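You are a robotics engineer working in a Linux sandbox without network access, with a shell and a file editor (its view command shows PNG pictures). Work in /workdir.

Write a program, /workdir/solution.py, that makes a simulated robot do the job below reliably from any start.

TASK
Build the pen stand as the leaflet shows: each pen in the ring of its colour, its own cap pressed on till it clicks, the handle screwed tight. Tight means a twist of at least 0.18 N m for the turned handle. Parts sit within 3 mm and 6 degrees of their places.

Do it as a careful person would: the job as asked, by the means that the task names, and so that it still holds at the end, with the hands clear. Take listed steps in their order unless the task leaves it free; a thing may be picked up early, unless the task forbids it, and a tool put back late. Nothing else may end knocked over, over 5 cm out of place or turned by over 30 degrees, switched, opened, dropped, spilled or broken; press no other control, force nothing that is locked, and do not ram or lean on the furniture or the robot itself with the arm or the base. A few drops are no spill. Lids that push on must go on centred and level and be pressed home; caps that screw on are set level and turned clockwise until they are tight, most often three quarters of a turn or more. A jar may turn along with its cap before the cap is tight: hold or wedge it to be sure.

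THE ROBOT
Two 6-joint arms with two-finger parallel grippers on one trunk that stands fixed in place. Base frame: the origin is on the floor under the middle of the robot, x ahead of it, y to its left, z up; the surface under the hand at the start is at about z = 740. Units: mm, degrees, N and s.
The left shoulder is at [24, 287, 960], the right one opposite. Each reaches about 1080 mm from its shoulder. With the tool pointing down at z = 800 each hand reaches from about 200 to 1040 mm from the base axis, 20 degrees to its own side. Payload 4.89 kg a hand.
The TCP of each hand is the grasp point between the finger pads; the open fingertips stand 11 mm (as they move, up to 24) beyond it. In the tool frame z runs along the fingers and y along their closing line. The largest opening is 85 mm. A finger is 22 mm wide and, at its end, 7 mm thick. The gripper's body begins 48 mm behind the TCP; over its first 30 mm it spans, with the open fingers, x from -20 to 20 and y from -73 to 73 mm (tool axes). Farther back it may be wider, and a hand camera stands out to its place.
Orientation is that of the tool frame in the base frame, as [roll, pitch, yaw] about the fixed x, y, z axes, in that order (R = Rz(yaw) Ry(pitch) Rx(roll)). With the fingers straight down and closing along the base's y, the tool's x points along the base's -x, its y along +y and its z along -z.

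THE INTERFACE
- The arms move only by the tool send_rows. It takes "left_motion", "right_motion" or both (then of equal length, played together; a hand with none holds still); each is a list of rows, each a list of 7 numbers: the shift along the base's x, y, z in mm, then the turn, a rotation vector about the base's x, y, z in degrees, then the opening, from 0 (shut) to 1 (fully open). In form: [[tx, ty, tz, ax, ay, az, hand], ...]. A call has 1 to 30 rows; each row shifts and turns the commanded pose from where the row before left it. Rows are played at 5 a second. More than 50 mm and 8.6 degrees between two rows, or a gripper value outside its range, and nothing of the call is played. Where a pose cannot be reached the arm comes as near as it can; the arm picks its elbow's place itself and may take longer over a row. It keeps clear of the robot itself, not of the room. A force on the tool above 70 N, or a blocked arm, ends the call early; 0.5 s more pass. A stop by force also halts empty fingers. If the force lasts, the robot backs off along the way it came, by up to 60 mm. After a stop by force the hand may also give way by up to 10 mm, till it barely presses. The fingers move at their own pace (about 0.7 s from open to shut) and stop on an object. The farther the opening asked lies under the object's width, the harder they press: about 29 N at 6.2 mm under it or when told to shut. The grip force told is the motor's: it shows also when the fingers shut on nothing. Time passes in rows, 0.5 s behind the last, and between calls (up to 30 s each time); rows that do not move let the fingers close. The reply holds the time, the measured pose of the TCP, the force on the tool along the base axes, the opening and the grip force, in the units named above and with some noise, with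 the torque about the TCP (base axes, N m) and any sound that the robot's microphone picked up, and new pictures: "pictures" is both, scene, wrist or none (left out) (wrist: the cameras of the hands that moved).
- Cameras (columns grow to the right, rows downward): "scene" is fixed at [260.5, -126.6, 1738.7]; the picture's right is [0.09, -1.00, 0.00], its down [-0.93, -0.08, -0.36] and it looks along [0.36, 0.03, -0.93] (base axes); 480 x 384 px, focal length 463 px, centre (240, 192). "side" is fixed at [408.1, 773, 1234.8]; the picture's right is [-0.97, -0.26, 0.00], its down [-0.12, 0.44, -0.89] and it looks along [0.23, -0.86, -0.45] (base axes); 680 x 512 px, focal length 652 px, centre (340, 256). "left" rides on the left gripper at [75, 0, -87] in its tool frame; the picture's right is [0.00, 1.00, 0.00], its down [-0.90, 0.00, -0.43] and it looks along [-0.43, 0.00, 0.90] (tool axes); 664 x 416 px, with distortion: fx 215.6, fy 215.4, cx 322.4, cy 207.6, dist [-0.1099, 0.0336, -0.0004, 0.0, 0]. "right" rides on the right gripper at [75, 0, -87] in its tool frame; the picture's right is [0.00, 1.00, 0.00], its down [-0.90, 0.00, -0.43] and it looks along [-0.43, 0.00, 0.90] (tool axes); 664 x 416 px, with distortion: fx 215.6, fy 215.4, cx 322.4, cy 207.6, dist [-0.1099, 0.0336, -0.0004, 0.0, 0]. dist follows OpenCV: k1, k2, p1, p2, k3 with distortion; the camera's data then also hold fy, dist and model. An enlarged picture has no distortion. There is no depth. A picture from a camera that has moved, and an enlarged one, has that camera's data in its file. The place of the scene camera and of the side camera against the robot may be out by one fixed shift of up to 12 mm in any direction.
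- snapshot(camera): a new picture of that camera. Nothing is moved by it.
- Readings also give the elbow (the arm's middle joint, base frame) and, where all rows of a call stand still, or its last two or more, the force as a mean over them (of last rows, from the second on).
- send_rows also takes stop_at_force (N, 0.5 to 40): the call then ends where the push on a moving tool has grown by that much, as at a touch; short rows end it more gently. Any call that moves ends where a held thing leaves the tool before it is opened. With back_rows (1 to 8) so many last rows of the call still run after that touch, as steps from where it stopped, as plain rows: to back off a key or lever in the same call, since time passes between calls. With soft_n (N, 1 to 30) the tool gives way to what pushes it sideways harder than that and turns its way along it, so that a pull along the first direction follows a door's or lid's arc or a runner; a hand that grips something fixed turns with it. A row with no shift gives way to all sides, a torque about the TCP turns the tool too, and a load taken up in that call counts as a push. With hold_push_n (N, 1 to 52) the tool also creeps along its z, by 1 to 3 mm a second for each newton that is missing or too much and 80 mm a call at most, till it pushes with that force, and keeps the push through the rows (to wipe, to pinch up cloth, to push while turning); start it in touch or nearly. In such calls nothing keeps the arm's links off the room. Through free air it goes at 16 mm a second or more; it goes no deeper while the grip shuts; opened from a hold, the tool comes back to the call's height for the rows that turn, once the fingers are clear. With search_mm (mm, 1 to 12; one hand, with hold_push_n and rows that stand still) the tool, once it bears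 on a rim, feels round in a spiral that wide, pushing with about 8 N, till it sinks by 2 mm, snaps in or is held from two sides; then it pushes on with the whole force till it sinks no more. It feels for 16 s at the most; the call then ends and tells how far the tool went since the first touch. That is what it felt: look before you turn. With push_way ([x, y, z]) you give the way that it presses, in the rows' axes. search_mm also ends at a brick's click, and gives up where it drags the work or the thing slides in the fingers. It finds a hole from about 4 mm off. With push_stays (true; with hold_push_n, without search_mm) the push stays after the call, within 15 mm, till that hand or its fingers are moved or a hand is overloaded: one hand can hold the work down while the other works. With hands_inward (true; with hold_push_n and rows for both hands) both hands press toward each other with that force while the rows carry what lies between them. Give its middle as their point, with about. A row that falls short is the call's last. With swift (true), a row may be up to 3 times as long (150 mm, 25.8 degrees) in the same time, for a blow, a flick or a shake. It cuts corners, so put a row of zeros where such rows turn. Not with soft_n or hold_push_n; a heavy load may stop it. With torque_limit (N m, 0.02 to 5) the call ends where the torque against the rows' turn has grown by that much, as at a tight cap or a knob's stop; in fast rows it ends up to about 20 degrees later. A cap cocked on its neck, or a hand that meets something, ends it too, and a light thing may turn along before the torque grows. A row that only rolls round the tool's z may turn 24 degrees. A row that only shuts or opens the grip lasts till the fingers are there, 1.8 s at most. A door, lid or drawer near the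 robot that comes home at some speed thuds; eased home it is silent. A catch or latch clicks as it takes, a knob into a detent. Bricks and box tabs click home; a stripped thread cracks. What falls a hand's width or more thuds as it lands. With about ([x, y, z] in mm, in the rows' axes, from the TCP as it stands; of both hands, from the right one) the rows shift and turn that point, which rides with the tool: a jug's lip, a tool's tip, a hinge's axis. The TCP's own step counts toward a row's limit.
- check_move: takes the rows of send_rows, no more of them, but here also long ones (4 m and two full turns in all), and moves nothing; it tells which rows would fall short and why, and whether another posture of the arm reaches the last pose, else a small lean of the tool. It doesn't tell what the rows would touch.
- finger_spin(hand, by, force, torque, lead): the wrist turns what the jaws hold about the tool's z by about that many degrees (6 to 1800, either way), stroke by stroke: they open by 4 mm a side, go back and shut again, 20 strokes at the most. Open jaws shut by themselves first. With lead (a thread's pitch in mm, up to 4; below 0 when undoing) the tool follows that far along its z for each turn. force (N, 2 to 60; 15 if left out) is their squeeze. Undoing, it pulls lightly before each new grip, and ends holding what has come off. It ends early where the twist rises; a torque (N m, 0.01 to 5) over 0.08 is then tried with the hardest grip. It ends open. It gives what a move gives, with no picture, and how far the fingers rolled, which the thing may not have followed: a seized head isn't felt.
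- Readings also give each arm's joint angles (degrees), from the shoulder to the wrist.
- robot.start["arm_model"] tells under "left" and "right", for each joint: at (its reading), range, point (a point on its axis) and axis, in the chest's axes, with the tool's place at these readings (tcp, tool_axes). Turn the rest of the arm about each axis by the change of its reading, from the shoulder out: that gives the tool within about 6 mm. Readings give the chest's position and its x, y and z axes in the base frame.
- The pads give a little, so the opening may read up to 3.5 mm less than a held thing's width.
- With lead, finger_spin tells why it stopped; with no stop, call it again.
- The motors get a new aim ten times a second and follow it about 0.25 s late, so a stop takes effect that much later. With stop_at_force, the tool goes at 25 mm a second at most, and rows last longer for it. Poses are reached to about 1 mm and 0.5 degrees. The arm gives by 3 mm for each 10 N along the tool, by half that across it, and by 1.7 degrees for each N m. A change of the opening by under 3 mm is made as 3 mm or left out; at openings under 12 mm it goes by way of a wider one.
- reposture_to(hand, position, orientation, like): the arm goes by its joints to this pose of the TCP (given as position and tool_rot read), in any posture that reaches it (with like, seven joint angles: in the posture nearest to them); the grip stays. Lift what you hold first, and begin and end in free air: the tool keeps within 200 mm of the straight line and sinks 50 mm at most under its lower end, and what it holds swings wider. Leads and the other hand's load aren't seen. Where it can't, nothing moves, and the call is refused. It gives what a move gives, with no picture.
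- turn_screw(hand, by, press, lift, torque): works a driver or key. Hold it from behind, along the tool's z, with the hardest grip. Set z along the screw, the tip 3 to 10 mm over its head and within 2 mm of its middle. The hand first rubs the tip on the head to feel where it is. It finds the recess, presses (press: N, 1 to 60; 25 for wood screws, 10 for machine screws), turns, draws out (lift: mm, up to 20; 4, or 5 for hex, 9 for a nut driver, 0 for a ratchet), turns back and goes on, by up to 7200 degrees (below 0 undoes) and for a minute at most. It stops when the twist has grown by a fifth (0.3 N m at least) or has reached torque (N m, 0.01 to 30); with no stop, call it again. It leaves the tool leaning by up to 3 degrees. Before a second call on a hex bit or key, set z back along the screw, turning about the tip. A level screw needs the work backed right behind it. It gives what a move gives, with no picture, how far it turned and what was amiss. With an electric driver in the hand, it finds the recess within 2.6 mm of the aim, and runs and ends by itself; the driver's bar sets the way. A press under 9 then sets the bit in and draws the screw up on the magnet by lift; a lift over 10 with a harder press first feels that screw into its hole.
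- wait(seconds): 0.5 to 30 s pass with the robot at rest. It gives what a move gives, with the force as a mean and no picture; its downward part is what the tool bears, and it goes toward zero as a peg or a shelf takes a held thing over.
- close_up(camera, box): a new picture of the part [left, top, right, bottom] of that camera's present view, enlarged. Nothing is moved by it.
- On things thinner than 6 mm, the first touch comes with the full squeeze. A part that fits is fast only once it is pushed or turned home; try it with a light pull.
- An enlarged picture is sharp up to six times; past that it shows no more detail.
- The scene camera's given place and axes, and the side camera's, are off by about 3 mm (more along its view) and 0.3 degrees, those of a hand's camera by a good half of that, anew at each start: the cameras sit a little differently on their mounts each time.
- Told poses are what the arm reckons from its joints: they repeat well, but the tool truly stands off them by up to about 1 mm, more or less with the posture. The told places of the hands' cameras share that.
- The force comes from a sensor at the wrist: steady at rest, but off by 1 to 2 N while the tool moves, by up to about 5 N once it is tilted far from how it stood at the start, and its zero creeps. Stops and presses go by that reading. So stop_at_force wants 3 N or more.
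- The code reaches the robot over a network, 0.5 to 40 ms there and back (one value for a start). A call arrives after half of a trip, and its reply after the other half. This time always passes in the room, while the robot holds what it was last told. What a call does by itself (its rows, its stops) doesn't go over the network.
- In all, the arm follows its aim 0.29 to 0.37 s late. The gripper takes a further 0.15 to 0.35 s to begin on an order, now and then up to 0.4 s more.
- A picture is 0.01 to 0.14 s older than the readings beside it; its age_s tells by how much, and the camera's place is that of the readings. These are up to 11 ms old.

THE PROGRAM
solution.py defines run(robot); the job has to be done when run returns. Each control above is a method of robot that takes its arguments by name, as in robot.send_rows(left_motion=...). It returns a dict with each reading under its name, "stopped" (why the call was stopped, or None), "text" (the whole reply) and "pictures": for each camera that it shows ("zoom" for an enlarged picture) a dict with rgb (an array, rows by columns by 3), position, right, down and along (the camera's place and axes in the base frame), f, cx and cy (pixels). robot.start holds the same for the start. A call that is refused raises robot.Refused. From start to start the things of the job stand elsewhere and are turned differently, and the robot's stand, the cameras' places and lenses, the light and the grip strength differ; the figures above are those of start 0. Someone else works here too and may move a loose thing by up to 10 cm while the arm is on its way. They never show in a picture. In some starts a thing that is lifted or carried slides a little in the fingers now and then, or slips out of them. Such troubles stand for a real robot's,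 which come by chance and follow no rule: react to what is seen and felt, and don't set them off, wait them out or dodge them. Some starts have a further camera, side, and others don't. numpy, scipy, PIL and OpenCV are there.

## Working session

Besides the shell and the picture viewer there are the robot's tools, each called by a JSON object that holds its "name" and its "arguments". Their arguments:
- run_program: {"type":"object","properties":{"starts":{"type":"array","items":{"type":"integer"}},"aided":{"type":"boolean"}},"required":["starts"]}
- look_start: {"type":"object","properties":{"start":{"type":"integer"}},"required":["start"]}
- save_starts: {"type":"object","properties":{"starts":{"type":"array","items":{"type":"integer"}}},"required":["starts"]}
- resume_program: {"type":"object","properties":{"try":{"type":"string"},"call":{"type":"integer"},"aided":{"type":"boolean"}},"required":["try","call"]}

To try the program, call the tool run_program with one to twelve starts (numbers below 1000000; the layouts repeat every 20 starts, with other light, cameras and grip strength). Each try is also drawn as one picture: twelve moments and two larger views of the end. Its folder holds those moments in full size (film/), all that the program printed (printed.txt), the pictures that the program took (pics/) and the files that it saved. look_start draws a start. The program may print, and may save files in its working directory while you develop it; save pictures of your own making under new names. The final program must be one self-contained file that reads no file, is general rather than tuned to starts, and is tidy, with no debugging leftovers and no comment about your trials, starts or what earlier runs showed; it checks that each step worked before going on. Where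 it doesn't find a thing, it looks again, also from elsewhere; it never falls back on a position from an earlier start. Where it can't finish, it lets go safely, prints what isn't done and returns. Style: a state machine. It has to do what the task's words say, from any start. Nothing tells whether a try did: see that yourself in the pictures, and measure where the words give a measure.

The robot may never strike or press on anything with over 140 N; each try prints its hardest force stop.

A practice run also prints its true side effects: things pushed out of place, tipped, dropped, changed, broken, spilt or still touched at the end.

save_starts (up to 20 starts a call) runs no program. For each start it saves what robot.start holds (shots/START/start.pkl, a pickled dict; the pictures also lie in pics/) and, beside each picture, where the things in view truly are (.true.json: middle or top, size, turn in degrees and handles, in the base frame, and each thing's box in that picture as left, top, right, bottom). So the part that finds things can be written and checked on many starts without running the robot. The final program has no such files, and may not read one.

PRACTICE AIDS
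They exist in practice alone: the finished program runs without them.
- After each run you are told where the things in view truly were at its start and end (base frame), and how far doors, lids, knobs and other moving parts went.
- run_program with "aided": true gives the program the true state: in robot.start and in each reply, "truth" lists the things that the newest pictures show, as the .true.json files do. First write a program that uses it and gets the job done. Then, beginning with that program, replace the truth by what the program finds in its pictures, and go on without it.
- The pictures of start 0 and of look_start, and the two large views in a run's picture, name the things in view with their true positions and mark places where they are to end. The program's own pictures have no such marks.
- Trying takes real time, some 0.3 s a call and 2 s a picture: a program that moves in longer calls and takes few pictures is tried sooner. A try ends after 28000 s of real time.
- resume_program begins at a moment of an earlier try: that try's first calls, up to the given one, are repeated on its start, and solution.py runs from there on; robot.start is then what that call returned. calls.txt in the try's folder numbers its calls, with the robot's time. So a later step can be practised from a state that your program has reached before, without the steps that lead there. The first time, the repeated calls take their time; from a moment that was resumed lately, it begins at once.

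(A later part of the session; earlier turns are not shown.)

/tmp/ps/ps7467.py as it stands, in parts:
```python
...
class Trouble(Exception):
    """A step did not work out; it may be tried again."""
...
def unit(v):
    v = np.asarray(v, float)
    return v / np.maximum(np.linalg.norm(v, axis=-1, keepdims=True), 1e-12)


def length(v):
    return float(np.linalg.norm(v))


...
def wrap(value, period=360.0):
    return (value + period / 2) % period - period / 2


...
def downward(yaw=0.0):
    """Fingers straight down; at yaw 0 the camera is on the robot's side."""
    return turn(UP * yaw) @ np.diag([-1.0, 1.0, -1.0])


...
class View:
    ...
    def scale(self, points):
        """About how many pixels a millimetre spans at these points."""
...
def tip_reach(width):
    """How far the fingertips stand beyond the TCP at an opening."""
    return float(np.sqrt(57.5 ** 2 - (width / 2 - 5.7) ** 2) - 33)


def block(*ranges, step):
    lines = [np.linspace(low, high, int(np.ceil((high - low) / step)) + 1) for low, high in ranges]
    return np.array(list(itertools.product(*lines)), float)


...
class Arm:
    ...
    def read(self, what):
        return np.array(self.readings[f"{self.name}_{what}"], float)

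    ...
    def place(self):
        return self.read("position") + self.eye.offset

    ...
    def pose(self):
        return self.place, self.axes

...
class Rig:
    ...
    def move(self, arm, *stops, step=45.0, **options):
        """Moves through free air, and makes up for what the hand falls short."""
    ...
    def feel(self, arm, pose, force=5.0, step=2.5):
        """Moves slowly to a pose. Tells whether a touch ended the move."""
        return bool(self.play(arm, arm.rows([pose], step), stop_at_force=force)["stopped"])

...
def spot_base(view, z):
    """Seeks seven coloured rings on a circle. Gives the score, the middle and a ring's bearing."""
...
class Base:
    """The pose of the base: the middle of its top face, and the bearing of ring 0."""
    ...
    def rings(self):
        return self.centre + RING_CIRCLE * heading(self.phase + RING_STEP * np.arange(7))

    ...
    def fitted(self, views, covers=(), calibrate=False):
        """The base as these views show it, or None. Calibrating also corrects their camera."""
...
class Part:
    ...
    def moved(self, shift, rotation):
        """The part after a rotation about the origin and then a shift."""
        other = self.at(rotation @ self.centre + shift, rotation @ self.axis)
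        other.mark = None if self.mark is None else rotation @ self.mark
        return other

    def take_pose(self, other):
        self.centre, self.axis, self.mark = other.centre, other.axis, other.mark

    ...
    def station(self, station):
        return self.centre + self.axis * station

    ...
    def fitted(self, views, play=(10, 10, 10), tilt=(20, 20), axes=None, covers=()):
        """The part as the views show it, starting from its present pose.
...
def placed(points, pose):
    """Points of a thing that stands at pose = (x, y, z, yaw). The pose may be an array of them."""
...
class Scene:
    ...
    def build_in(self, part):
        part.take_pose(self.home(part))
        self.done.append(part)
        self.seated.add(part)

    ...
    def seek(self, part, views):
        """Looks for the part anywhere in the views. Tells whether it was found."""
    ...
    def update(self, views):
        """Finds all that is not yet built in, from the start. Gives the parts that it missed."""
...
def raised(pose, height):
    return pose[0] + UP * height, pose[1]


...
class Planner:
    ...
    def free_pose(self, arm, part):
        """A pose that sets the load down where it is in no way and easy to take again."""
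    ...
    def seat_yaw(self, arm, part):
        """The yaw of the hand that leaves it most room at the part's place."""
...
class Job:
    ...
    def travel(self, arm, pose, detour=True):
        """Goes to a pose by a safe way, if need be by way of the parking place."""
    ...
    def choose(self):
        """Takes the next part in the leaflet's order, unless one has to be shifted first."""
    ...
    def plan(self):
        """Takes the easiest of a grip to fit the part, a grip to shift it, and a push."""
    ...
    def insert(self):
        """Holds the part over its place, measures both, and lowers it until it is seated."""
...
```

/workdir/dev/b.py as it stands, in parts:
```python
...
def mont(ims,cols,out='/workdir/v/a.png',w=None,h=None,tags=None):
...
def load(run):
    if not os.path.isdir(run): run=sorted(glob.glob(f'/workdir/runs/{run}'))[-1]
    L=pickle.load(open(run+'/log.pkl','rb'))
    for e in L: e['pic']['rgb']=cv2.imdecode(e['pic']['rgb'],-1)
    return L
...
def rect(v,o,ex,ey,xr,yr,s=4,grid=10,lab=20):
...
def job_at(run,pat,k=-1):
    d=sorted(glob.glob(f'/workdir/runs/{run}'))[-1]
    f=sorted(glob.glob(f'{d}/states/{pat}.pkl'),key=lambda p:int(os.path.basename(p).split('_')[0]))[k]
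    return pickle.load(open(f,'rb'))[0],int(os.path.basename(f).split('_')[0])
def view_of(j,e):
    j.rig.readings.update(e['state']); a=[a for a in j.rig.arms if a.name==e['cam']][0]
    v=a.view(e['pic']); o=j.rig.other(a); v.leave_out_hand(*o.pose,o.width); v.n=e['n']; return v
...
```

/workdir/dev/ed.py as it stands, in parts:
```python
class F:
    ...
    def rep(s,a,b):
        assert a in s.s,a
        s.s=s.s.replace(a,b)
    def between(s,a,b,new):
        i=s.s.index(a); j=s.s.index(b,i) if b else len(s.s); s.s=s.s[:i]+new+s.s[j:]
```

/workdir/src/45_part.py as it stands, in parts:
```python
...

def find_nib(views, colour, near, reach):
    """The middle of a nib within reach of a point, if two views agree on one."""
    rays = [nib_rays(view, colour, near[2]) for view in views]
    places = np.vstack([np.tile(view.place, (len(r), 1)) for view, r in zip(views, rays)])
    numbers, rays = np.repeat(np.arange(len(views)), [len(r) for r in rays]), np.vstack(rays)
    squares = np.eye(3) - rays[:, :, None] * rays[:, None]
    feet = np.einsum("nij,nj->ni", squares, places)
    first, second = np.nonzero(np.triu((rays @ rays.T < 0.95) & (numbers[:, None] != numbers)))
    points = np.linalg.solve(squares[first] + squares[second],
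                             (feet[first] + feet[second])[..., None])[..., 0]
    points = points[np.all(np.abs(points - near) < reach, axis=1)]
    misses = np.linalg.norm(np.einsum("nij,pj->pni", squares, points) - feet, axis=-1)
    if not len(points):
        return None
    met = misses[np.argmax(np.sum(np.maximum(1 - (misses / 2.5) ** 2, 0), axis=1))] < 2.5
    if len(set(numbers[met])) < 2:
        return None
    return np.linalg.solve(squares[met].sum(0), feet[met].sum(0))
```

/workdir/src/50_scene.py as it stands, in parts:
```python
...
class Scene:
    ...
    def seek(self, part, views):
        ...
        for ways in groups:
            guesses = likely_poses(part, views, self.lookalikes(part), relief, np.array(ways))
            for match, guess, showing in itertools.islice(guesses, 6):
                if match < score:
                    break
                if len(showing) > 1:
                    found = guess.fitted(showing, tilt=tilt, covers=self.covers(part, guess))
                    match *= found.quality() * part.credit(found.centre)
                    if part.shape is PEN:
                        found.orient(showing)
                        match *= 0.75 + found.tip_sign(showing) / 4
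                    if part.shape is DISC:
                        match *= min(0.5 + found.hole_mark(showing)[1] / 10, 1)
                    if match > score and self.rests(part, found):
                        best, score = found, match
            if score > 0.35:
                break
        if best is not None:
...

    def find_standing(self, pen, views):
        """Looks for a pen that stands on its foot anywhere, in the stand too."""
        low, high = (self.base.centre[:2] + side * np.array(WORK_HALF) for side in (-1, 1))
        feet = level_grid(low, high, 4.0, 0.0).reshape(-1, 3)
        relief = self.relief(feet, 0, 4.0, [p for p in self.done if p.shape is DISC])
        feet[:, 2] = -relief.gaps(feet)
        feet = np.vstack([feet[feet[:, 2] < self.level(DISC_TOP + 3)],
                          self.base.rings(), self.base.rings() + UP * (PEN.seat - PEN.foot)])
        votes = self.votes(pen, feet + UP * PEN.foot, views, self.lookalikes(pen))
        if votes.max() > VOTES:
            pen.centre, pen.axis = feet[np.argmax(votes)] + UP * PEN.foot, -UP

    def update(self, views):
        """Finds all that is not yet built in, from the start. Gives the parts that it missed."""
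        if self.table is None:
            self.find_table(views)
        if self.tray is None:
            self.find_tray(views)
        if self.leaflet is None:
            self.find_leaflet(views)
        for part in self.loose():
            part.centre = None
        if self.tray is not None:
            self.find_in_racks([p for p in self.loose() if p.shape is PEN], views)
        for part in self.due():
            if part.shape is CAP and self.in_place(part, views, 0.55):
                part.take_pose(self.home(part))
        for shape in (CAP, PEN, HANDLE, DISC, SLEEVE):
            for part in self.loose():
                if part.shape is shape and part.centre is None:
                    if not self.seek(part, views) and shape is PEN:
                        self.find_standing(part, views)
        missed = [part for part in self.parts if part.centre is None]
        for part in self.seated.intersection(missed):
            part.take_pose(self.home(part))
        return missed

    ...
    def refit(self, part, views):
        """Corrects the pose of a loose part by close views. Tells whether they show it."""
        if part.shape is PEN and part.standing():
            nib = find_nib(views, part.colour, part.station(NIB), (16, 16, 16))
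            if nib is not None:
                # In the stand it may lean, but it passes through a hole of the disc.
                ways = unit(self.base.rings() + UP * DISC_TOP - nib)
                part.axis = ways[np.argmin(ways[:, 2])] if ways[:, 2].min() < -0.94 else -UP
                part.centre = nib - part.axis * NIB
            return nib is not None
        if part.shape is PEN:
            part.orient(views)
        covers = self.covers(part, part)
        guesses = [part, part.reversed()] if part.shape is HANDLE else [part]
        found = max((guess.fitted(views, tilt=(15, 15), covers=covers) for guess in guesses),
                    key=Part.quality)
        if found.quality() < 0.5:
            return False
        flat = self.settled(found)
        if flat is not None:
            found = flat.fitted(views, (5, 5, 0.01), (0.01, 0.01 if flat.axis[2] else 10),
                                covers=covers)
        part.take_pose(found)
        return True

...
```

View /workdir/v/a.png

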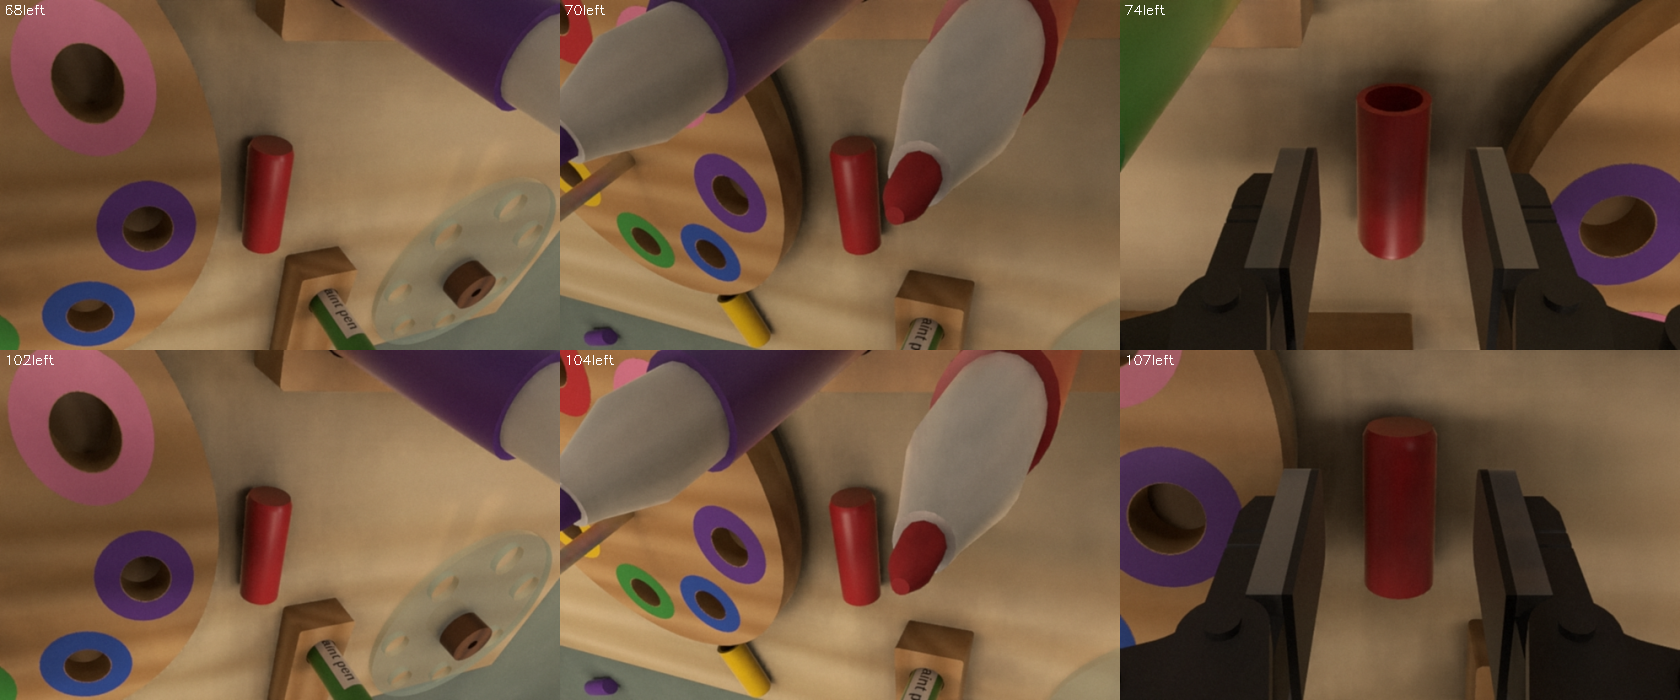

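```bash
cd /workdir/dev; cat > t30.py <<'E'
from b import *
L=load('028_start34')
j,_=job_at('028_start34','*_hand_over')
E=[e for e in L if e['tag'].startswith('hand_over')][-4:]
ims=[]
for e in E:
    v=view_of(j,e); a=[a for a in j.rig.arms if a.name!=e['cam']][0]
    print(e['n'],e['cam'],a.width,(v.place-a.place)@a.axes, v.scale(a.place))
    tip=tip_reach(a.width)
    im=np.uint8(np.clip((v.rgb/255.)**.5*255,0,255))
    ims.append(im)
mont(ims,2,w=800,h=500)
E
python t30.py
```

```text
718 left 35.3 [  0.59 103.92  27.46] 7.706489586796677
719 right 17.5 [194.78  76.89  17.1 ] 5.083388971050048
788 right 45.9 [   0.24 -111.7    40.84] 5.010552648167367
789 left 15.2 [205.29 -74.48  19.41] 3.9133259322454
```

View /workdir/v/a.png

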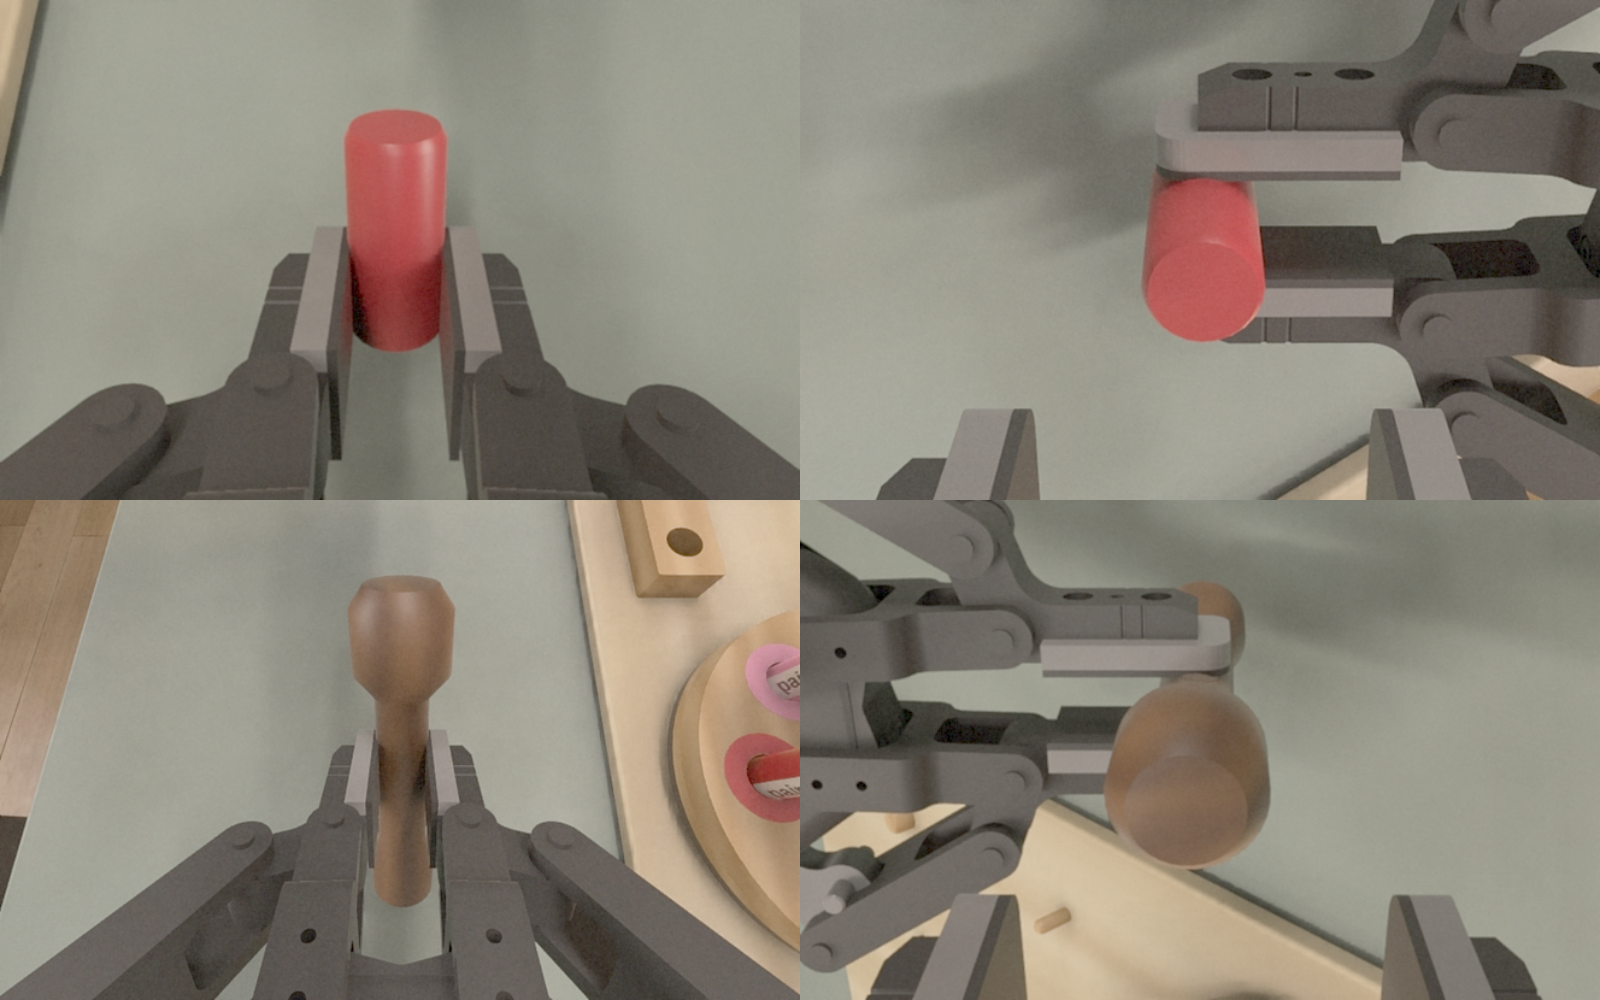

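```bash
cd /workdir/dev; cat > t30.py <<'E'
from b import *
L=load('028_start34')
j,_=job_at('028_start34','*_hand_over')
E=[e for e in L if e['n'] in (719,789)]
ims=[]
for e in E:
    v=view_of(j,e); a=[a for a in j.rig.arms if a.name!=e['cam']][0]
    v.rgb=np.uint8(np.clip((v.rgb/255.)**.5*255,0,255))
    tip=tip_reach(a.width); R=a.axes; s=np.sign(((v.place-a.place)@R)[1])
    for x in (7.5,):
        ims.append(rect(v,a.place+R@[x,s*a.width/2,tip],-R[:,2],s*R[:,1],(-10,80),(-10,50),s=9,grid=5,lab=10))
mont(ims,2,w=810,h=540)
E
python t30.py
```

```text
(no output)
```

View /workdir/v/a.png

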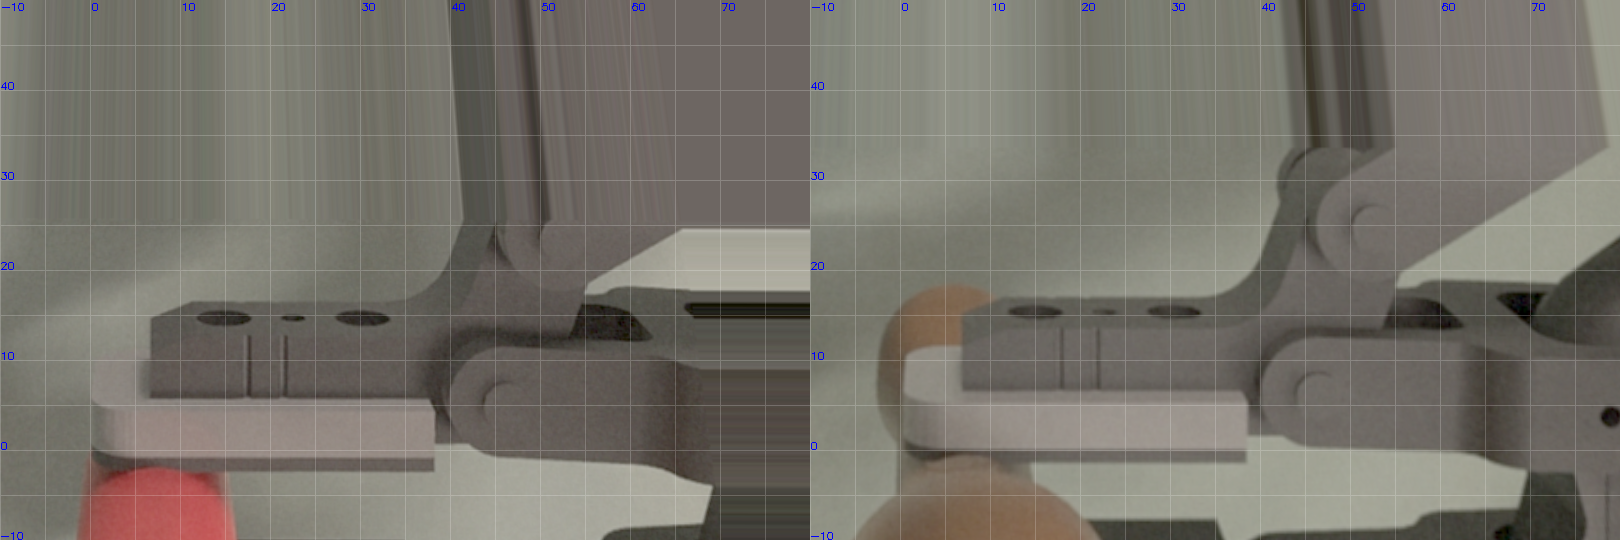

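```bash
cd /workdir; ls runs/028_start34/states | sort -n | tail -22 | tr '\n' ' '; cat > solution.py <<'E'
import sys; sys.path.insert(0,'/workdir/dev')
from b import *
def run(robot):
    j,name=pickle.load(open('/workdir/runs/028_start34/states/738_choose.pkl','rb')); j.rig.robot=robot
    j.rig.readings.update({k:v for k,v in robot.start.items() if k!='pictures'})
    for a in j.rig.arms: a.lens=None
    arm=j.rig.arms[0]; j.use(arm); arm.opening=0.0; sc=j.scene
    ax=downward(sc.tray[3])
    for d in (6,10,13,15.5,17.5,19.5):
        p=placed([(-85,206+112+d,23)],sc.tray)[0]
        top=(p+UP*(tip_reach(0)+6),ax)
        if d==6: j.travel(arm,raised(top,20))
        j.rig.move(arm,top)
        t=j.rig.feel(arm,(p+UP*(tip_reach(0)-21),ax),4,1.5)
        print(d,t,'depth %.1f'%(p[2]+tip_reach(0)-arm.place[2]),(arm.place-p)[:2].round(1),arm.read('force'))
        j.rig.move(arm,top)
E
```

```text
676_verify.pkl 679_choose.pkl 689_choose.pkl 694_pick.pkl 705_choose.pkl 709_pick.pkl 714_hand_over.pkl 725_insert.pkl 735_verify.pkl 738_choose.pkl 742_pick.pkl 747_hand_over.pkl 749_recover.pkl 753_survey.pkl 775_choose.pkl 779_pick.pkl 785_hand_over.pkl 795_insert.pkl 801_screw.pkl 807_verify.pkl 810_choose.pkl 810_final_check.pkl 
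```

{"name": "resume_program", "arguments": {"try": "028_start34", "call": 738, "aided": true}}

```text
start 34: the program ran to its end; ended at 1600 s after 20 calls; force stops 0; side effects: none; picture: runs/029_start34/film.png
truly, at the start (base frame, mm): wooden sleeve middle [722.0, -232.0, 771.0], turned -81.0 degrees; clear guide disc middle [793.0, 337.0, 761.0], turned 55.0 degrees; red paint pen middle [645.0, 239.0, 812.0], turned -90.0 degrees; orange paint pen middle [825.0, 215.0, 812.0], turned -90.0 degrees; yellow paint pen middle [645.0, 380.0, 812.0], turned -90.0 degrees; green paint pen middle [770.0, 215.0, 812.0], turned -90.0 degrees; blue paint pen middle [645.0, 286.0, 812.0], turned -90.0 degrees; purple paint pen middle [645.0, 192.0, 812.0], turned -90.0 degrees; pink paint pen middle [645.0, 333.0, 812.0], turned -90.0 degrees; red pen cap middle [715.0, 180.0, 759.0], turned -90.0 degrees; orange pen cap middle [533.0, 75.0, 748.0], turned -32.0 degrees; yellow pen cap middle [809.0, 88.0, 759.0], turned 103.0 degrees; green pen cap middle [640.0, -313.0, 748.0], turned -102.0 degrees; blue pen cap middle [594.0, -171.0, 756.0], turned 78.0 degrees; purple pen cap middle [917.0, -149.0, 748.0], turned -159.0 degrees; pink pen cap middle [568.0, 233.0, 748.0], turned 167.0 degrees
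truly, at the end (base frame, mm): wooden sleeve middle [700.0, 80.0, 795.0], turned -81.0 degrees; clear guide disc middle [700.0, 79.0, 825.0], turned 116.0 degrees; red paint pen middle [650.0, 80.0, 824.0], turned -30.0 degrees; orange paint pen middle [669.0, 41.0, 824.0], turned -120.0 degrees; yellow paint pen middle [712.0, 31.0, 824.0], turned -31.0 degrees; green paint pen middle [745.0, 58.0, 824.0], turned -80.0 degrees; blue paint pen middle [745.0, 101.0, 824.0], turned -161.0 degrees; purple paint pen middle [712.0, 128.0, 824.0], turned -94.0 degrees; pink paint pen middle [668.0, 118.0, 824.0], turned -60.0 degrees; red pen cap middle [650.0, 80.0, 872.0], turned -11.0 degrees; orange pen cap middle [669.0, 41.0, 872.0], turned 71.0 degrees; yellow pen cap middle [712.0, 31.0, 872.0], turned 180.0 degrees; green pen cap middle [745.0, 58.0, 872.0], turned -179.0 degrees; blue pen cap middle [745.0, 101.0, 872.0], turned -177.0 degrees; purple pen cap middle [712.0, 128.0, 872.0], turned -179.0 degrees; pink pen cap middle [668.0, 118.0, 872.0], turned -145.0 degrees
6 True depth 3.2 [-0.3 -0.1] [-0.9 -1.1 -0.7]
10 True depth 8.9 [-0.  -0.1] [-1.4 -1.9  0.1]
13 True depth 11.8 [-0.2  0.9] [-1.1 -0.6 -1. ]
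15.5 False depth 20.1 [0.4 0.2] [-1.3 -1.  -0.4]
17.5 False depth 20.7 [-0.2 -0.8] [-1.4 -1.3 -0.4]
19.5 False depth 21.0 [0.1 0.2] [-0.7 -1.2 -0.2]
```

```bash
cd /workdir/dev; cat ed.py; cat t21.py; cat > e1.py <<'E'
from ed import F
with F(28) as f:
    f.rep('''both pads, both linkages''','''both fingers, both linkages''')
    f.rep('''    pad = block((-11, 11), (inner, inner + 7.5), (tip - 36, tip), step=3.8)
''','''    pad = block((-11, 11), (inner, inner + 7.5), (tip - 36, tip), step=3.8)
    holder = block((-7.5, 7.5), (inner + 11, inner + 14.3), (tip - 36, tip - 6.5), step=3.8)
    finger = np.vstack([pad, holder])
''')
    f.rep('[36 - tip, 49 - tip, 66, 88], [inner + 8.5,','[36 - tip, 48 - tip, 66, 88], [inner + 14.3,')
    f.rep('''    return pad, pad * [1, -1, 1], link, link * [1, -1, 1], palm, np.vstack([*rims, camera])''',
'''    mirror = [1, -1, 1]
    return finger, finger * mirror, link, link * mirror, palm, np.vstack([*rims, camera])''')
with F(70) as f:
    f.rep('''            base = rough.fitted(views, calibrate=True) if len(views) > 2 else None
            if base is None:
                raise Trouble("the rings of the base cannot be made out")
''','''            if len(views) < 3:
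                raise Trouble(f"the {arm.name} hand cannot get over the base")
            _, centre, phase = spot_base(views[0], rough.centre[2])
            phase = rough.phase + wrap(phase - rough.phase, RING_STEP)
            base = Base(centre, phase).fitted(views, calibrate=True)
            if base is None:
                raise Trouble("the rings of the base cannot be made out")
''')
E
python e1.py; python chk.py; ls ../runs | grep -E '^0(19|2[0-8])' | tr '\n' ' '
```

```text
class F:
    def __init__(s,n):
        import glob; s.p=glob.glob(f'/workdir/src/{n}*.py')[0]; s.s=open(s.p).read()
    def __enter__(s): return s
    def __exit__(s,e,*a):
        if e is None: open(s.p,'w').write(s.s)
    def rep(s,a,b):
        assert a in s.s,a
        s.s=s.s.replace(a,b)
    def between(s,a,b,new):
        i=s.s.index(a); j=s.s.index(b,i) if b else len(s.s); s.s=s.s[:i]+new+s.s[j:]
# random single caps with the stand full: how often no good grip, and no push
from b import *
import time
rng=np.random.default_rng(int(sys.argv[1])); shape={'cap':CAP,'handle':HANDLE}[sys.argv[3]]
B=np.array([600,0,775.4]); sc=Scene(Base(B,0)); sc.ring_names=COLOURS; sc.tray=np.array([B[0]+30,B[1],B[2]-25,0]); sc.leaflet=np.array([B[0]+190,B[1],B[2]-36,0])
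pl=Planner(None,sc); full,_=pl.with_stand_full(); rel=sc.relief(B,420,1.0,[])
[sc.build_in(q) for q in sc.parts[:-1]]; n=0; res=[]
while n<int(sys.argv[2]):
    c=B+[rng.uniform(-150,175),rng.uniform(-330,330),0]; ax=heading(rng.uniform(0,360))
    g=c[2]-rel.gaps(c); 
    if g>B[2]-24: continue
    r=max(p[:,1].max() for p in shape.pieces)
    p=Part(shape,'red' if shape is CAP else 'brown').at([c[0],c[1],g+r],ax)
    if rel.gaps(p.skin(3)).min()<-.3: continue
    n+=1
    cost=pl.grasp_cost(p,full,True)
    if cost>=HARD:
        t=time.time(); pu=pl.best_push(p)
        print(p.centre-B,'%.0f'%bearing(ax),'%.1f'%cost,None if pu is None else ('%.1f'%pu.cost,pu.shift,'tilt %.0f'%angle(pu.start[1][:,2],-UP)),'%.1fs'%(time.time()-t),flush=True)
    res.append(cost)
res=np.array(res); print('easy',np.mean(res<EASY),'<hard',np.mean(res<HARD),'finite',np.mean(np.isfinite(res)))
undefined set()
unused set()
unknown attrs set()
long [] lines 2446
019_start0 020_start1 020_start2 020_start3 020_start4 021_start1 021_start3 021_start4 021_start5 021_start6 021_start7 021_start8 021_start9 022_start10 022_start11 022_start12 022_start13 022_start14 022_start15 022_start16 022_start17 022_start18 022_start19 023_start11 023_start13 023_start14 023_start15 023_start17 023_start18 023_start19 023_start4 024_start100 024_start102 024_start103 024_start118 025_start110 025_start118 026_start18 027_start21 027_start25 027_start26 027_start27 027_start28 027_start29 028_start30 028_start31 028_start32 028_start34 028_start35 028_start36 
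```

```bash
cd /workdir/dev; cat > t31.py <<'E'
# dry run of choose/plan on each layout
from b import *
import time
num=lambda p:int(os.path.basename(p).split('_')[0])
def first(layout):
    for d in sorted(glob.glob('/workdir/runs/0[2-9]*_start*'),reverse=True):
        if int(d.split('start')[-1])%20==layout and glob.glob(d+'/states/*_calibrate.pkl')+glob.glob(d+'/states/2?_survey.pkl')+glob.glob(d+'/states/4?_survey.pkl'):
            return sorted(glob.glob(d+'/states/*_choose.pkl'),key=num)[0]
for lay in map(int,sys.argv[1:]):
    f=first(lay); j=pickle.load(open(f,'rb'))[0]; sc=j.scene; out=[]; t=time.time()
    for p in sc.parts:
        p.__dict__.setdefault('bumps',[]); p.__dict__.setdefault('misses',[])
    sc.__dict__.setdefault('seated',set())
    for k in range(40):
        if j.choose()==j.final_check: break
        p=j.part; j.arm=j.rig.arms[0 if p.centre[1]>sc.base.centre[1] else 1]
        try: s=j.plan()
        except Trouble as e:
            out.append(f'!!NOROOM {p}'); j.troubles[p]+=1
            if j.troubles[p]>2: sc.build_in(p)
            continue
        if s==j.nudge:
            out.append(f'PUSH {p} {j.push.cost:.1f} {length(j.push.shift):.0f}'); p.centre=p.centre+j.push.shift*(1-4/length(j.push.shift)); j.shifts[p]+=1
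        elif j.shifting:
            g=j.grasp; out.append(f'shift {p} {g.cost:.1f}'); j.shifts[p]+=1; a=j.arm
            a.load=g.part.moved(-g.pose[0]@g.pose[1],g.pose[1].T); p.held=True; pose=g.pose
            class A:
                load=a.load; side=a.side; axes=pose[1]; width=g.width; reaches=a.reaches
                held=staticmethod(lambda:g.part)
            try: pl=j.planner.free_pose(A,p); p.take_pose(a.load.moved(*pl))
            except Trouble as e: out.append('!!'+str(e))
            p.held=False; a.load=None
        else:
            if j.grasp.cost>=3: out.append(f'{p} {j.grasp.cost:.1f}')
            try:
                class A:
                    load=p.at([0,0,tip_reach(p.shape.width)-p.shape.grip],UP); width=p.shape.width; reaches=j.arm.reaches
                A.load.mark=None; p.held=True; j.planner.seat_yaw(A,p); p.held=False
            except Trouble as e: out.append('!!'+str(e))
            sc.build_in(p)
    print(lay,f.split('/')[3],*out,'%.0fs'%(time.time()-t),sep=' | ',flush=True)
E
(python t31.py 0 1 2 3 4 5 6 7 8 9 > /tmp/a.txt 2>&1 &  python t31.py 10 11 12 13 14 15 16 17 18 19 > /tmp/b.txt 2>&1; wait); cat /tmp/a.txt /tmp/b.txt
```

```text
Traceback (most recent call last):
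  File "/workdir/dev/t31.py", line 10, in <module>
    f=first(lay); j=pickle.load(open(f,'rb'))[0]; sc=j.scene; out=[]; t=time.time()
                                ~~~~^^^^^^^^
TypeError: expected str, bytes or os.PathLike object, not NoneType
10 | 028_start30 | shift handle 1.4 | shift red cap 0.5 | shift yellow cap 2.0 | shift pink cap 6.2 | purple cap 4.9 | 114s
11 | 028_start31 | 8s
12 | 028_start32 | shift orange cap 3.7 | pink cap 4.1 | 12s
13 | 023_start13 | shift pink cap 4.6 | shift handle 0.6 | shift red cap 2.1 | 26s
14 | 028_start34 | shift red cap 5.2 | 13s
15 | 028_start35 | shift handle 0.1 | pink cap 3.5 | 13s
16 | 028_start36 | shift red cap 2.1 | 10s
17 | 023_start17 | shift purple cap 2.2 | yellow cap 4.0 | purple cap 3.2 | pink cap 4.6 | 20s
18 | 025_start118 | shift green cap 1.5 | shift yellow cap 2.0 | shift red cap 6.0 | purple cap 3.7 | handle 8.0 | 122s
19 | 023_start19 | shift yellow cap 1.3 | shift handle 2.7 | shift blue cap 0.6 | red cap 4.4 | purple cap 4.1 | 20s
```

```bash
cd /workdir/dev; sed -i "s#/workdir/runs/0\[2-9\]\*_start\*#/workdir/runs/0[1-9]*_start*#; s#and glob.glob(d+'/states/\*_calibrate.pkl').*:#and glob.glob(d+'/states/*_choose.pkl') and 'find_base' in open(d+'/dev.txt').read()[:400]:#" t31.py; (python t31.py 0 1 2 3 4  > /tmp/a.txt 2>&1 &  python t31.py 5 6 7 8 9 > /tmp/b.txt 2>&1; wait); cat /tmp/a.txt /tmp/b.txt
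```

```text
Traceback (most recent call last):
  File "/workdir/dev/t31.py", line 10, in <module>
    f=first(lay); j=pickle.load(open(f,'rb'))[0]; sc=j.scene; out=[]; t=time.time()
                                ~~~~^^^^^^^^
TypeError: expected str, bytes or os.PathLike object, not NoneType
5 | 027_start25 | shift pink cap 4.3 | red cap 3.9 | 13s
6 | 027_start26 | shift handle 0.1 | shift pink cap 0.7 | orange cap 3.2 | 27s
7 | 027_start27 | shift red cap 0.1 | shift pink cap 2.6 | yellow cap 4.6 | 14s
8 | 027_start28 | green cap 4.7 | purple cap 3.2 | 9s
9 | 027_start29 | pink cap 3.5 | 7s
```

```bash
cd /workdir/dev; ls ../runs/019_start0 ../runs/019_start0/states ../runs/024_start100| head -40 | tr '\n' ' '; (python t31.py 1 2  > /tmp/a.txt 2>&1 &  python t31.py 3 4 > /tmp/b.txt 2>&1; wait); cat /tmp/a.txt /tmp/b.txt; python t21.py 1 150 cap | tail -30
```

```text
../runs/019_start0: calls.txt dev.txt film film.png log.pkl pics printed.txt solution.py states trace.txt  ../runs/019_start0/states: 363_insert.pkl 374_verify.pkl 377_choose.pkl  ../runs/024_start100: calls.txt film film.png pics printed.txt solution.py 1 | 027_start21 | shift handle 0.3 | shift pink cap 1.3 | 21s
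Traceback (most recent call last):
  File "/workdir/dev/t31.py", line 10, in <module>
    f=first(lay); j=pickle.load(open(f,'rb'))[0]; sc=j.scene; out=[]; t=time.time()
                                ~~~~^^^^^^^^
TypeError: expected str, bytes or os.PathLike object, not NoneType
Traceback (most recent call last):
  File "/workdir/dev/t31.py", line 17, in <module>
    try: s=j.plan()
           ~~~~~~^^
  File "/tmp/ps/ps7645.py", line 2185, in plan
    grasp = planner.best_grasp(part, others, shifting, self.arm) if least >= HARD else None
            ~~~~~~~~~~~~~~~~~~^^^^^^^^^^^^^^^^^^^^^^^^^^^^^^^^^^
  File "/tmp/ps/ps7645.py", line 1760, in best_grasp
    if option and (arm is None or arm.reaches(backed(option.pose, 100), option.pose)):
                                  ~~~~~~~~~~~^^^^^^^^^^^^^^^^^^^^^^^^^^^^^^^^^^^^^^^
  File "/tmp/ps/ps7645.py", line 451, in reaches
    self.rows(stops)
    ~~~~~~~~~^^^^^^^
  File "/tmp/ps/ps7645.py", line 460, in rows
    poses, joints = self.way(pose, stop, joints, step)
                    ~~~~~~~~^^^^^^^^^^^^^^^^^^^^^^^^^^
  File "/tmp/ps/ps7645.py", line 444, in way
    reached = self.follow(joints, poses)
  File "/tmp/ps/ps7645.py", line 419, in follow
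    least = min(WRIST_ROOM, self.room(self.forward(joints)[3]) - 2)
                            ~~~~~~~~~^^^^^^^^^^^^^^^^^^^^^^^^^
  File "/tmp/ps/ps7645.py", line 412, in room
    return min((np.min((point - wrist) @ way) for point, way in self.walls), default=np.inf)
                                                                ^^^^^^^^^^
AttributeError: 'Arm' object has no attribute 'walls'
[170.92 -62.05 -27.4 ] 108 12.7 None 3.8s
easy 0.96 <hard 0.9933333333333333 finite 1.0
```

```bash
cd /workdir/dev; cat > t30.py <<'E'
from b import *
L=load('028_start30')
E=[e for e in L if e['tag']=='inspect blue pen' and e['n']>400][:9]
print([(e['n'],[(t['centre'],t.get('tilt'),t['yaw']) for t in e['truth'].values() if t['name']=='blue paint pen']) for e in E[:1]+E[-1:]])
j,_=job_at('028_start30','407_choose'); print(j.scene.base.centre,j.scene.base.rings(),j.scene.ring_names)
mont([e['pic']['rgb'] for e in E],3,w=520,h=325,tags=[str(e['n'])+e['cam'] for e in E])
E
python t30.py
```

```text
[(410, [([692.0, 107.0, 835.0], 16, 38.0)]), (496, [([692.0, 107.0, 835.0], 16, 38.0)])]
[649.3   80.27 776.01] [[694.42 101.81 776.01]
 [660.59 128.98 776.01]
 [618.26 119.46 776.01]
 [599.3   80.44 776.01]
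 [618.    41.28 776.01]
 [660.27  31.49 776.01]
 [694.28  58.42 776.01]] ['blue', 'purple', 'pink', 'red', 'orange', 'yellow', 'green']
```

View /workdir/v/a.png

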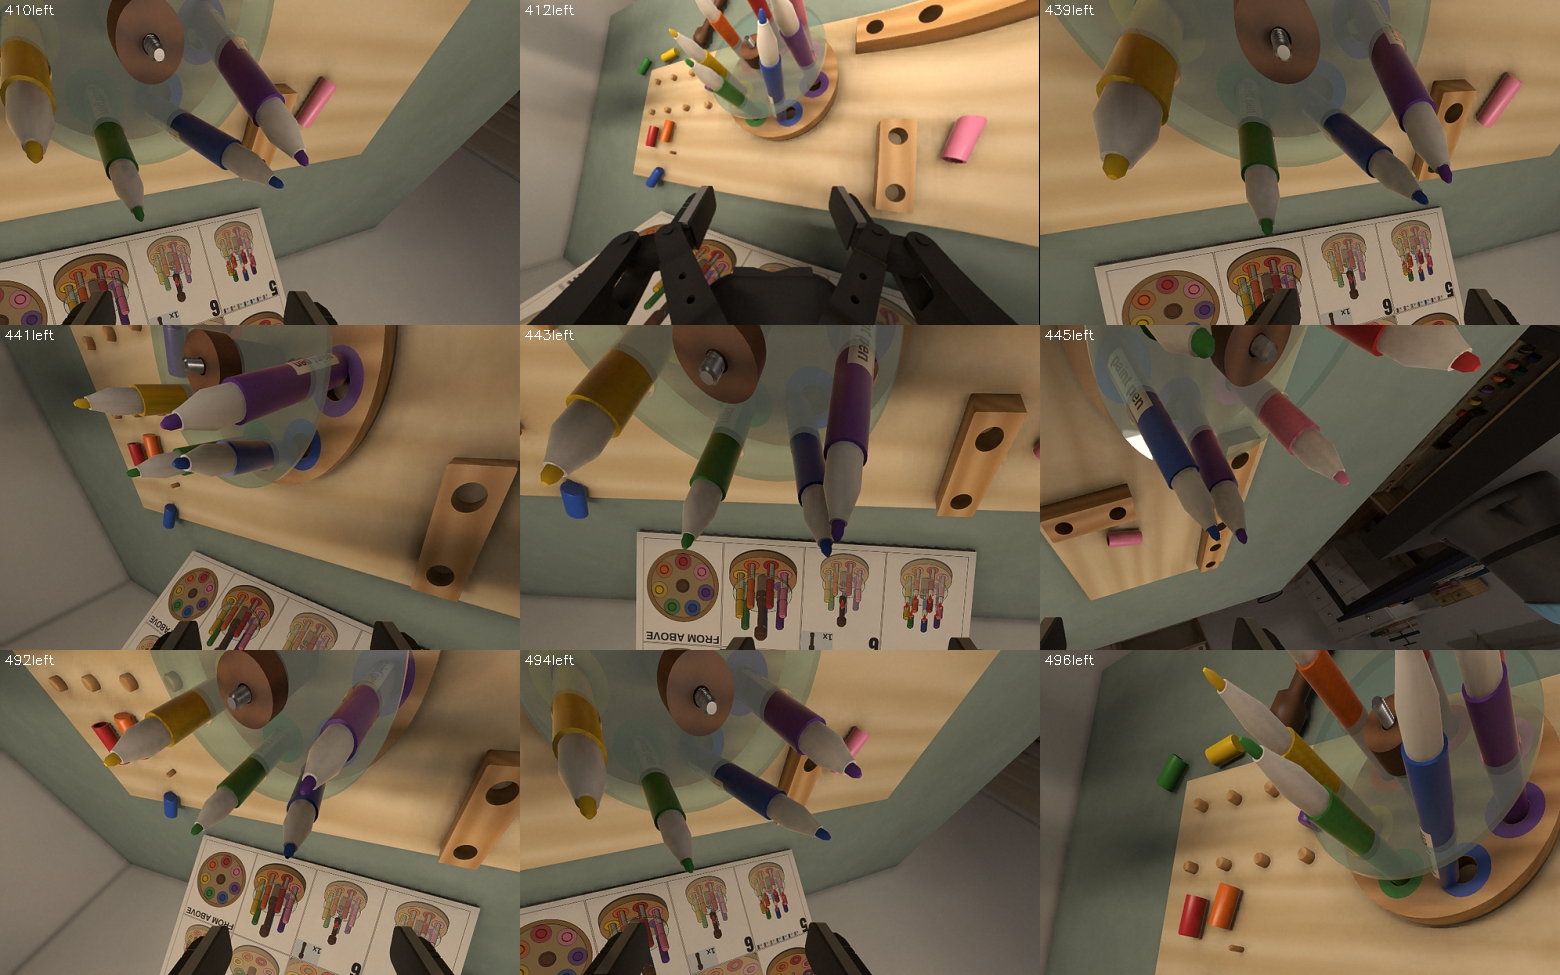

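```bash
cd /workdir/dev; grep -A8 'inspect blue pen #407' ../runs/028_start30/dev.txt | cut -c1-150; grep 'update missing' ../runs/028_start30/dev.txt | cut -c1-200; cat > e1.py <<'E'
from ed import F
with F(45) as f:
    f.rep('''def find_nib(views, colour, near, reach):
    """The middle of a nib within reach of a point, if two views agree on one."""''',
'''def find_nib(views, colour, near, reach, witnesses=2):
    """The middle of a nib within reach of a point, if enough views agree on one."""''')
    f.rep("len(set(numbers[met])) < 2:","len(set(numbers[met])) < witnesses:")
with F(50) as f:
    f.rep('''    def find_standing(self, pen, views):
        """Looks for a pen that stands on its foot anywhere, in the stand too."""
''','''    def stand_under(self, pen, nib):
        """Puts a standing pen under its nib. In the stand it may lean, through a disc's hole."""
        ways = unit(self.base.rings() + UP * DISC_TOP - nib)
        pen.axis = ways[np.argmin(ways[:, 2])] if ways[:, 2].min() < -0.92 else -UP
        pen.centre = nib - pen.axis * NIB

    def find_in_stand(self, pen, views):
        """Looks for a pen's nib over the stand. Tells whether it was found."""
        nib = find_nib(views, pen.colour, self.base.centre + UP * NIB_TOP, (78, 78, 13), 4)
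        if nib is not None:
            self.stand_under(pen, nib)
        return nib is not None

    def find_standing(self, pen, views):
        """Looks for a pen that stands on its foot anywhere, in the stand too."""
''')
    f.rep('''                if part.shape is shape and part.centre is None:
                    if not self.seek(part, views) and shape is PEN:
                        self.find_standing(part, views)
''','''                if part.shape is not shape or part.centre is not None:
                    continue
                if shape is not PEN:
                    self.seek(part, views)
                elif not (self.find_in_stand(part, views) or self.seek(part, views)):
                    self.find_standing(part, views)
''')
    f.between('''            nib = find_nib(views, part.colour, part.station(NIB), (16, 16, 16))''','''        if part.shape is PEN:
            part.orient''','''            for reach in (16, 28):
                nib = find_nib(views, part.colour, part.station(NIB), (reach, reach, 16))
                if nib is not None:
                    self.stand_under(part, nib)
                    return True
            return False
''')
E
python e1.py; python chk.py; python t26.py si '028_start30' 2>&1 | tail -30 | cut -c1-220
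```

```text
inspect blue pen #407 t788 r707
  study True 2 err [0.4,-1.0,0.4] 33deg 
  TROUBLE the fingers have no room at the blue pen
recover blue pen #412 t798 r714
survey  #415 t804 r716
  study False 2 err [5.0,18.8,-6.2] 42deg 
  study True 4 err [10.7,41.2,-27.0] 41deg 
  study False 3 err [5.0,23.3,-3.4] 134deg 
  study True 3 err [-0.5,6.2,9.6] 21deg 
  update missing |
  update missing |
  update missing |
  update missing |
  update missing |
  update missing | blue pen:err [5.0,18.8,-6.2] 42deg
  update missing | blue pen:err [2.6,-5.3,-11.0] 16deg
  update missing | blue pen:err [2.3,-4.8,-11.0] 16deg
  update missing | blue pen:err [7.9,30.0,-23.0] 16deg
undefined set()
unused set()
unknown attrs set()
long [] lines 2461
028_start30 survey 245 green(z60,a11) 0.8/17!! | 9s
028_start30 survey 302 green(z60,a11) 0.6/17!! blue(z60,a16) 0.9/31!! | 12s
028_start30 survey 343 green(z59,a14) 2.0/20!! blue(z61,a13) 3.3/29!! purple(z59,a16) 1.5/31!! | 15s
028_start30 survey 415 blue(z60,a16) 20.4/42!! purple(z60,a8) 1.3/16!! | 9s
028_start30 survey 501 blue(z60,a16) 0.6/31!! | 8s
028_start30 inspect 385 green (z60,a10) 5.6/17!! -> 2:True,True 1.8/17!!
028_start30 inspect 407 blue (z60,a16) 1.7/33!! -> 2:True,True 1.1/33!!
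028_start30 inspect 437 blue (z60,a16) 20.4/42!! -> 2:False,False 20.4/42!! 3:False,False 20.4/42!! 4:False,False 20.4/42!!
028_start30 inspect 470 purple (z60,a8) 1.4/16!! -> 2:True,True 1.1/16!!
028_start30 inspect 490 blue (z60,a16) 12.5/16!! -> 2:True,True 1.6/33!!
028_start30 inspect 523 blue (z60,a16) 12.2/16!! -> 2:True,True 0.9/32!!
028_start30 inspect 569 blue (z60,a16) 38.6/16!! -> 2:False,False 38.6/16!! 3:False,False 38.6/16!! 4:False,False 38.6/16!!
```

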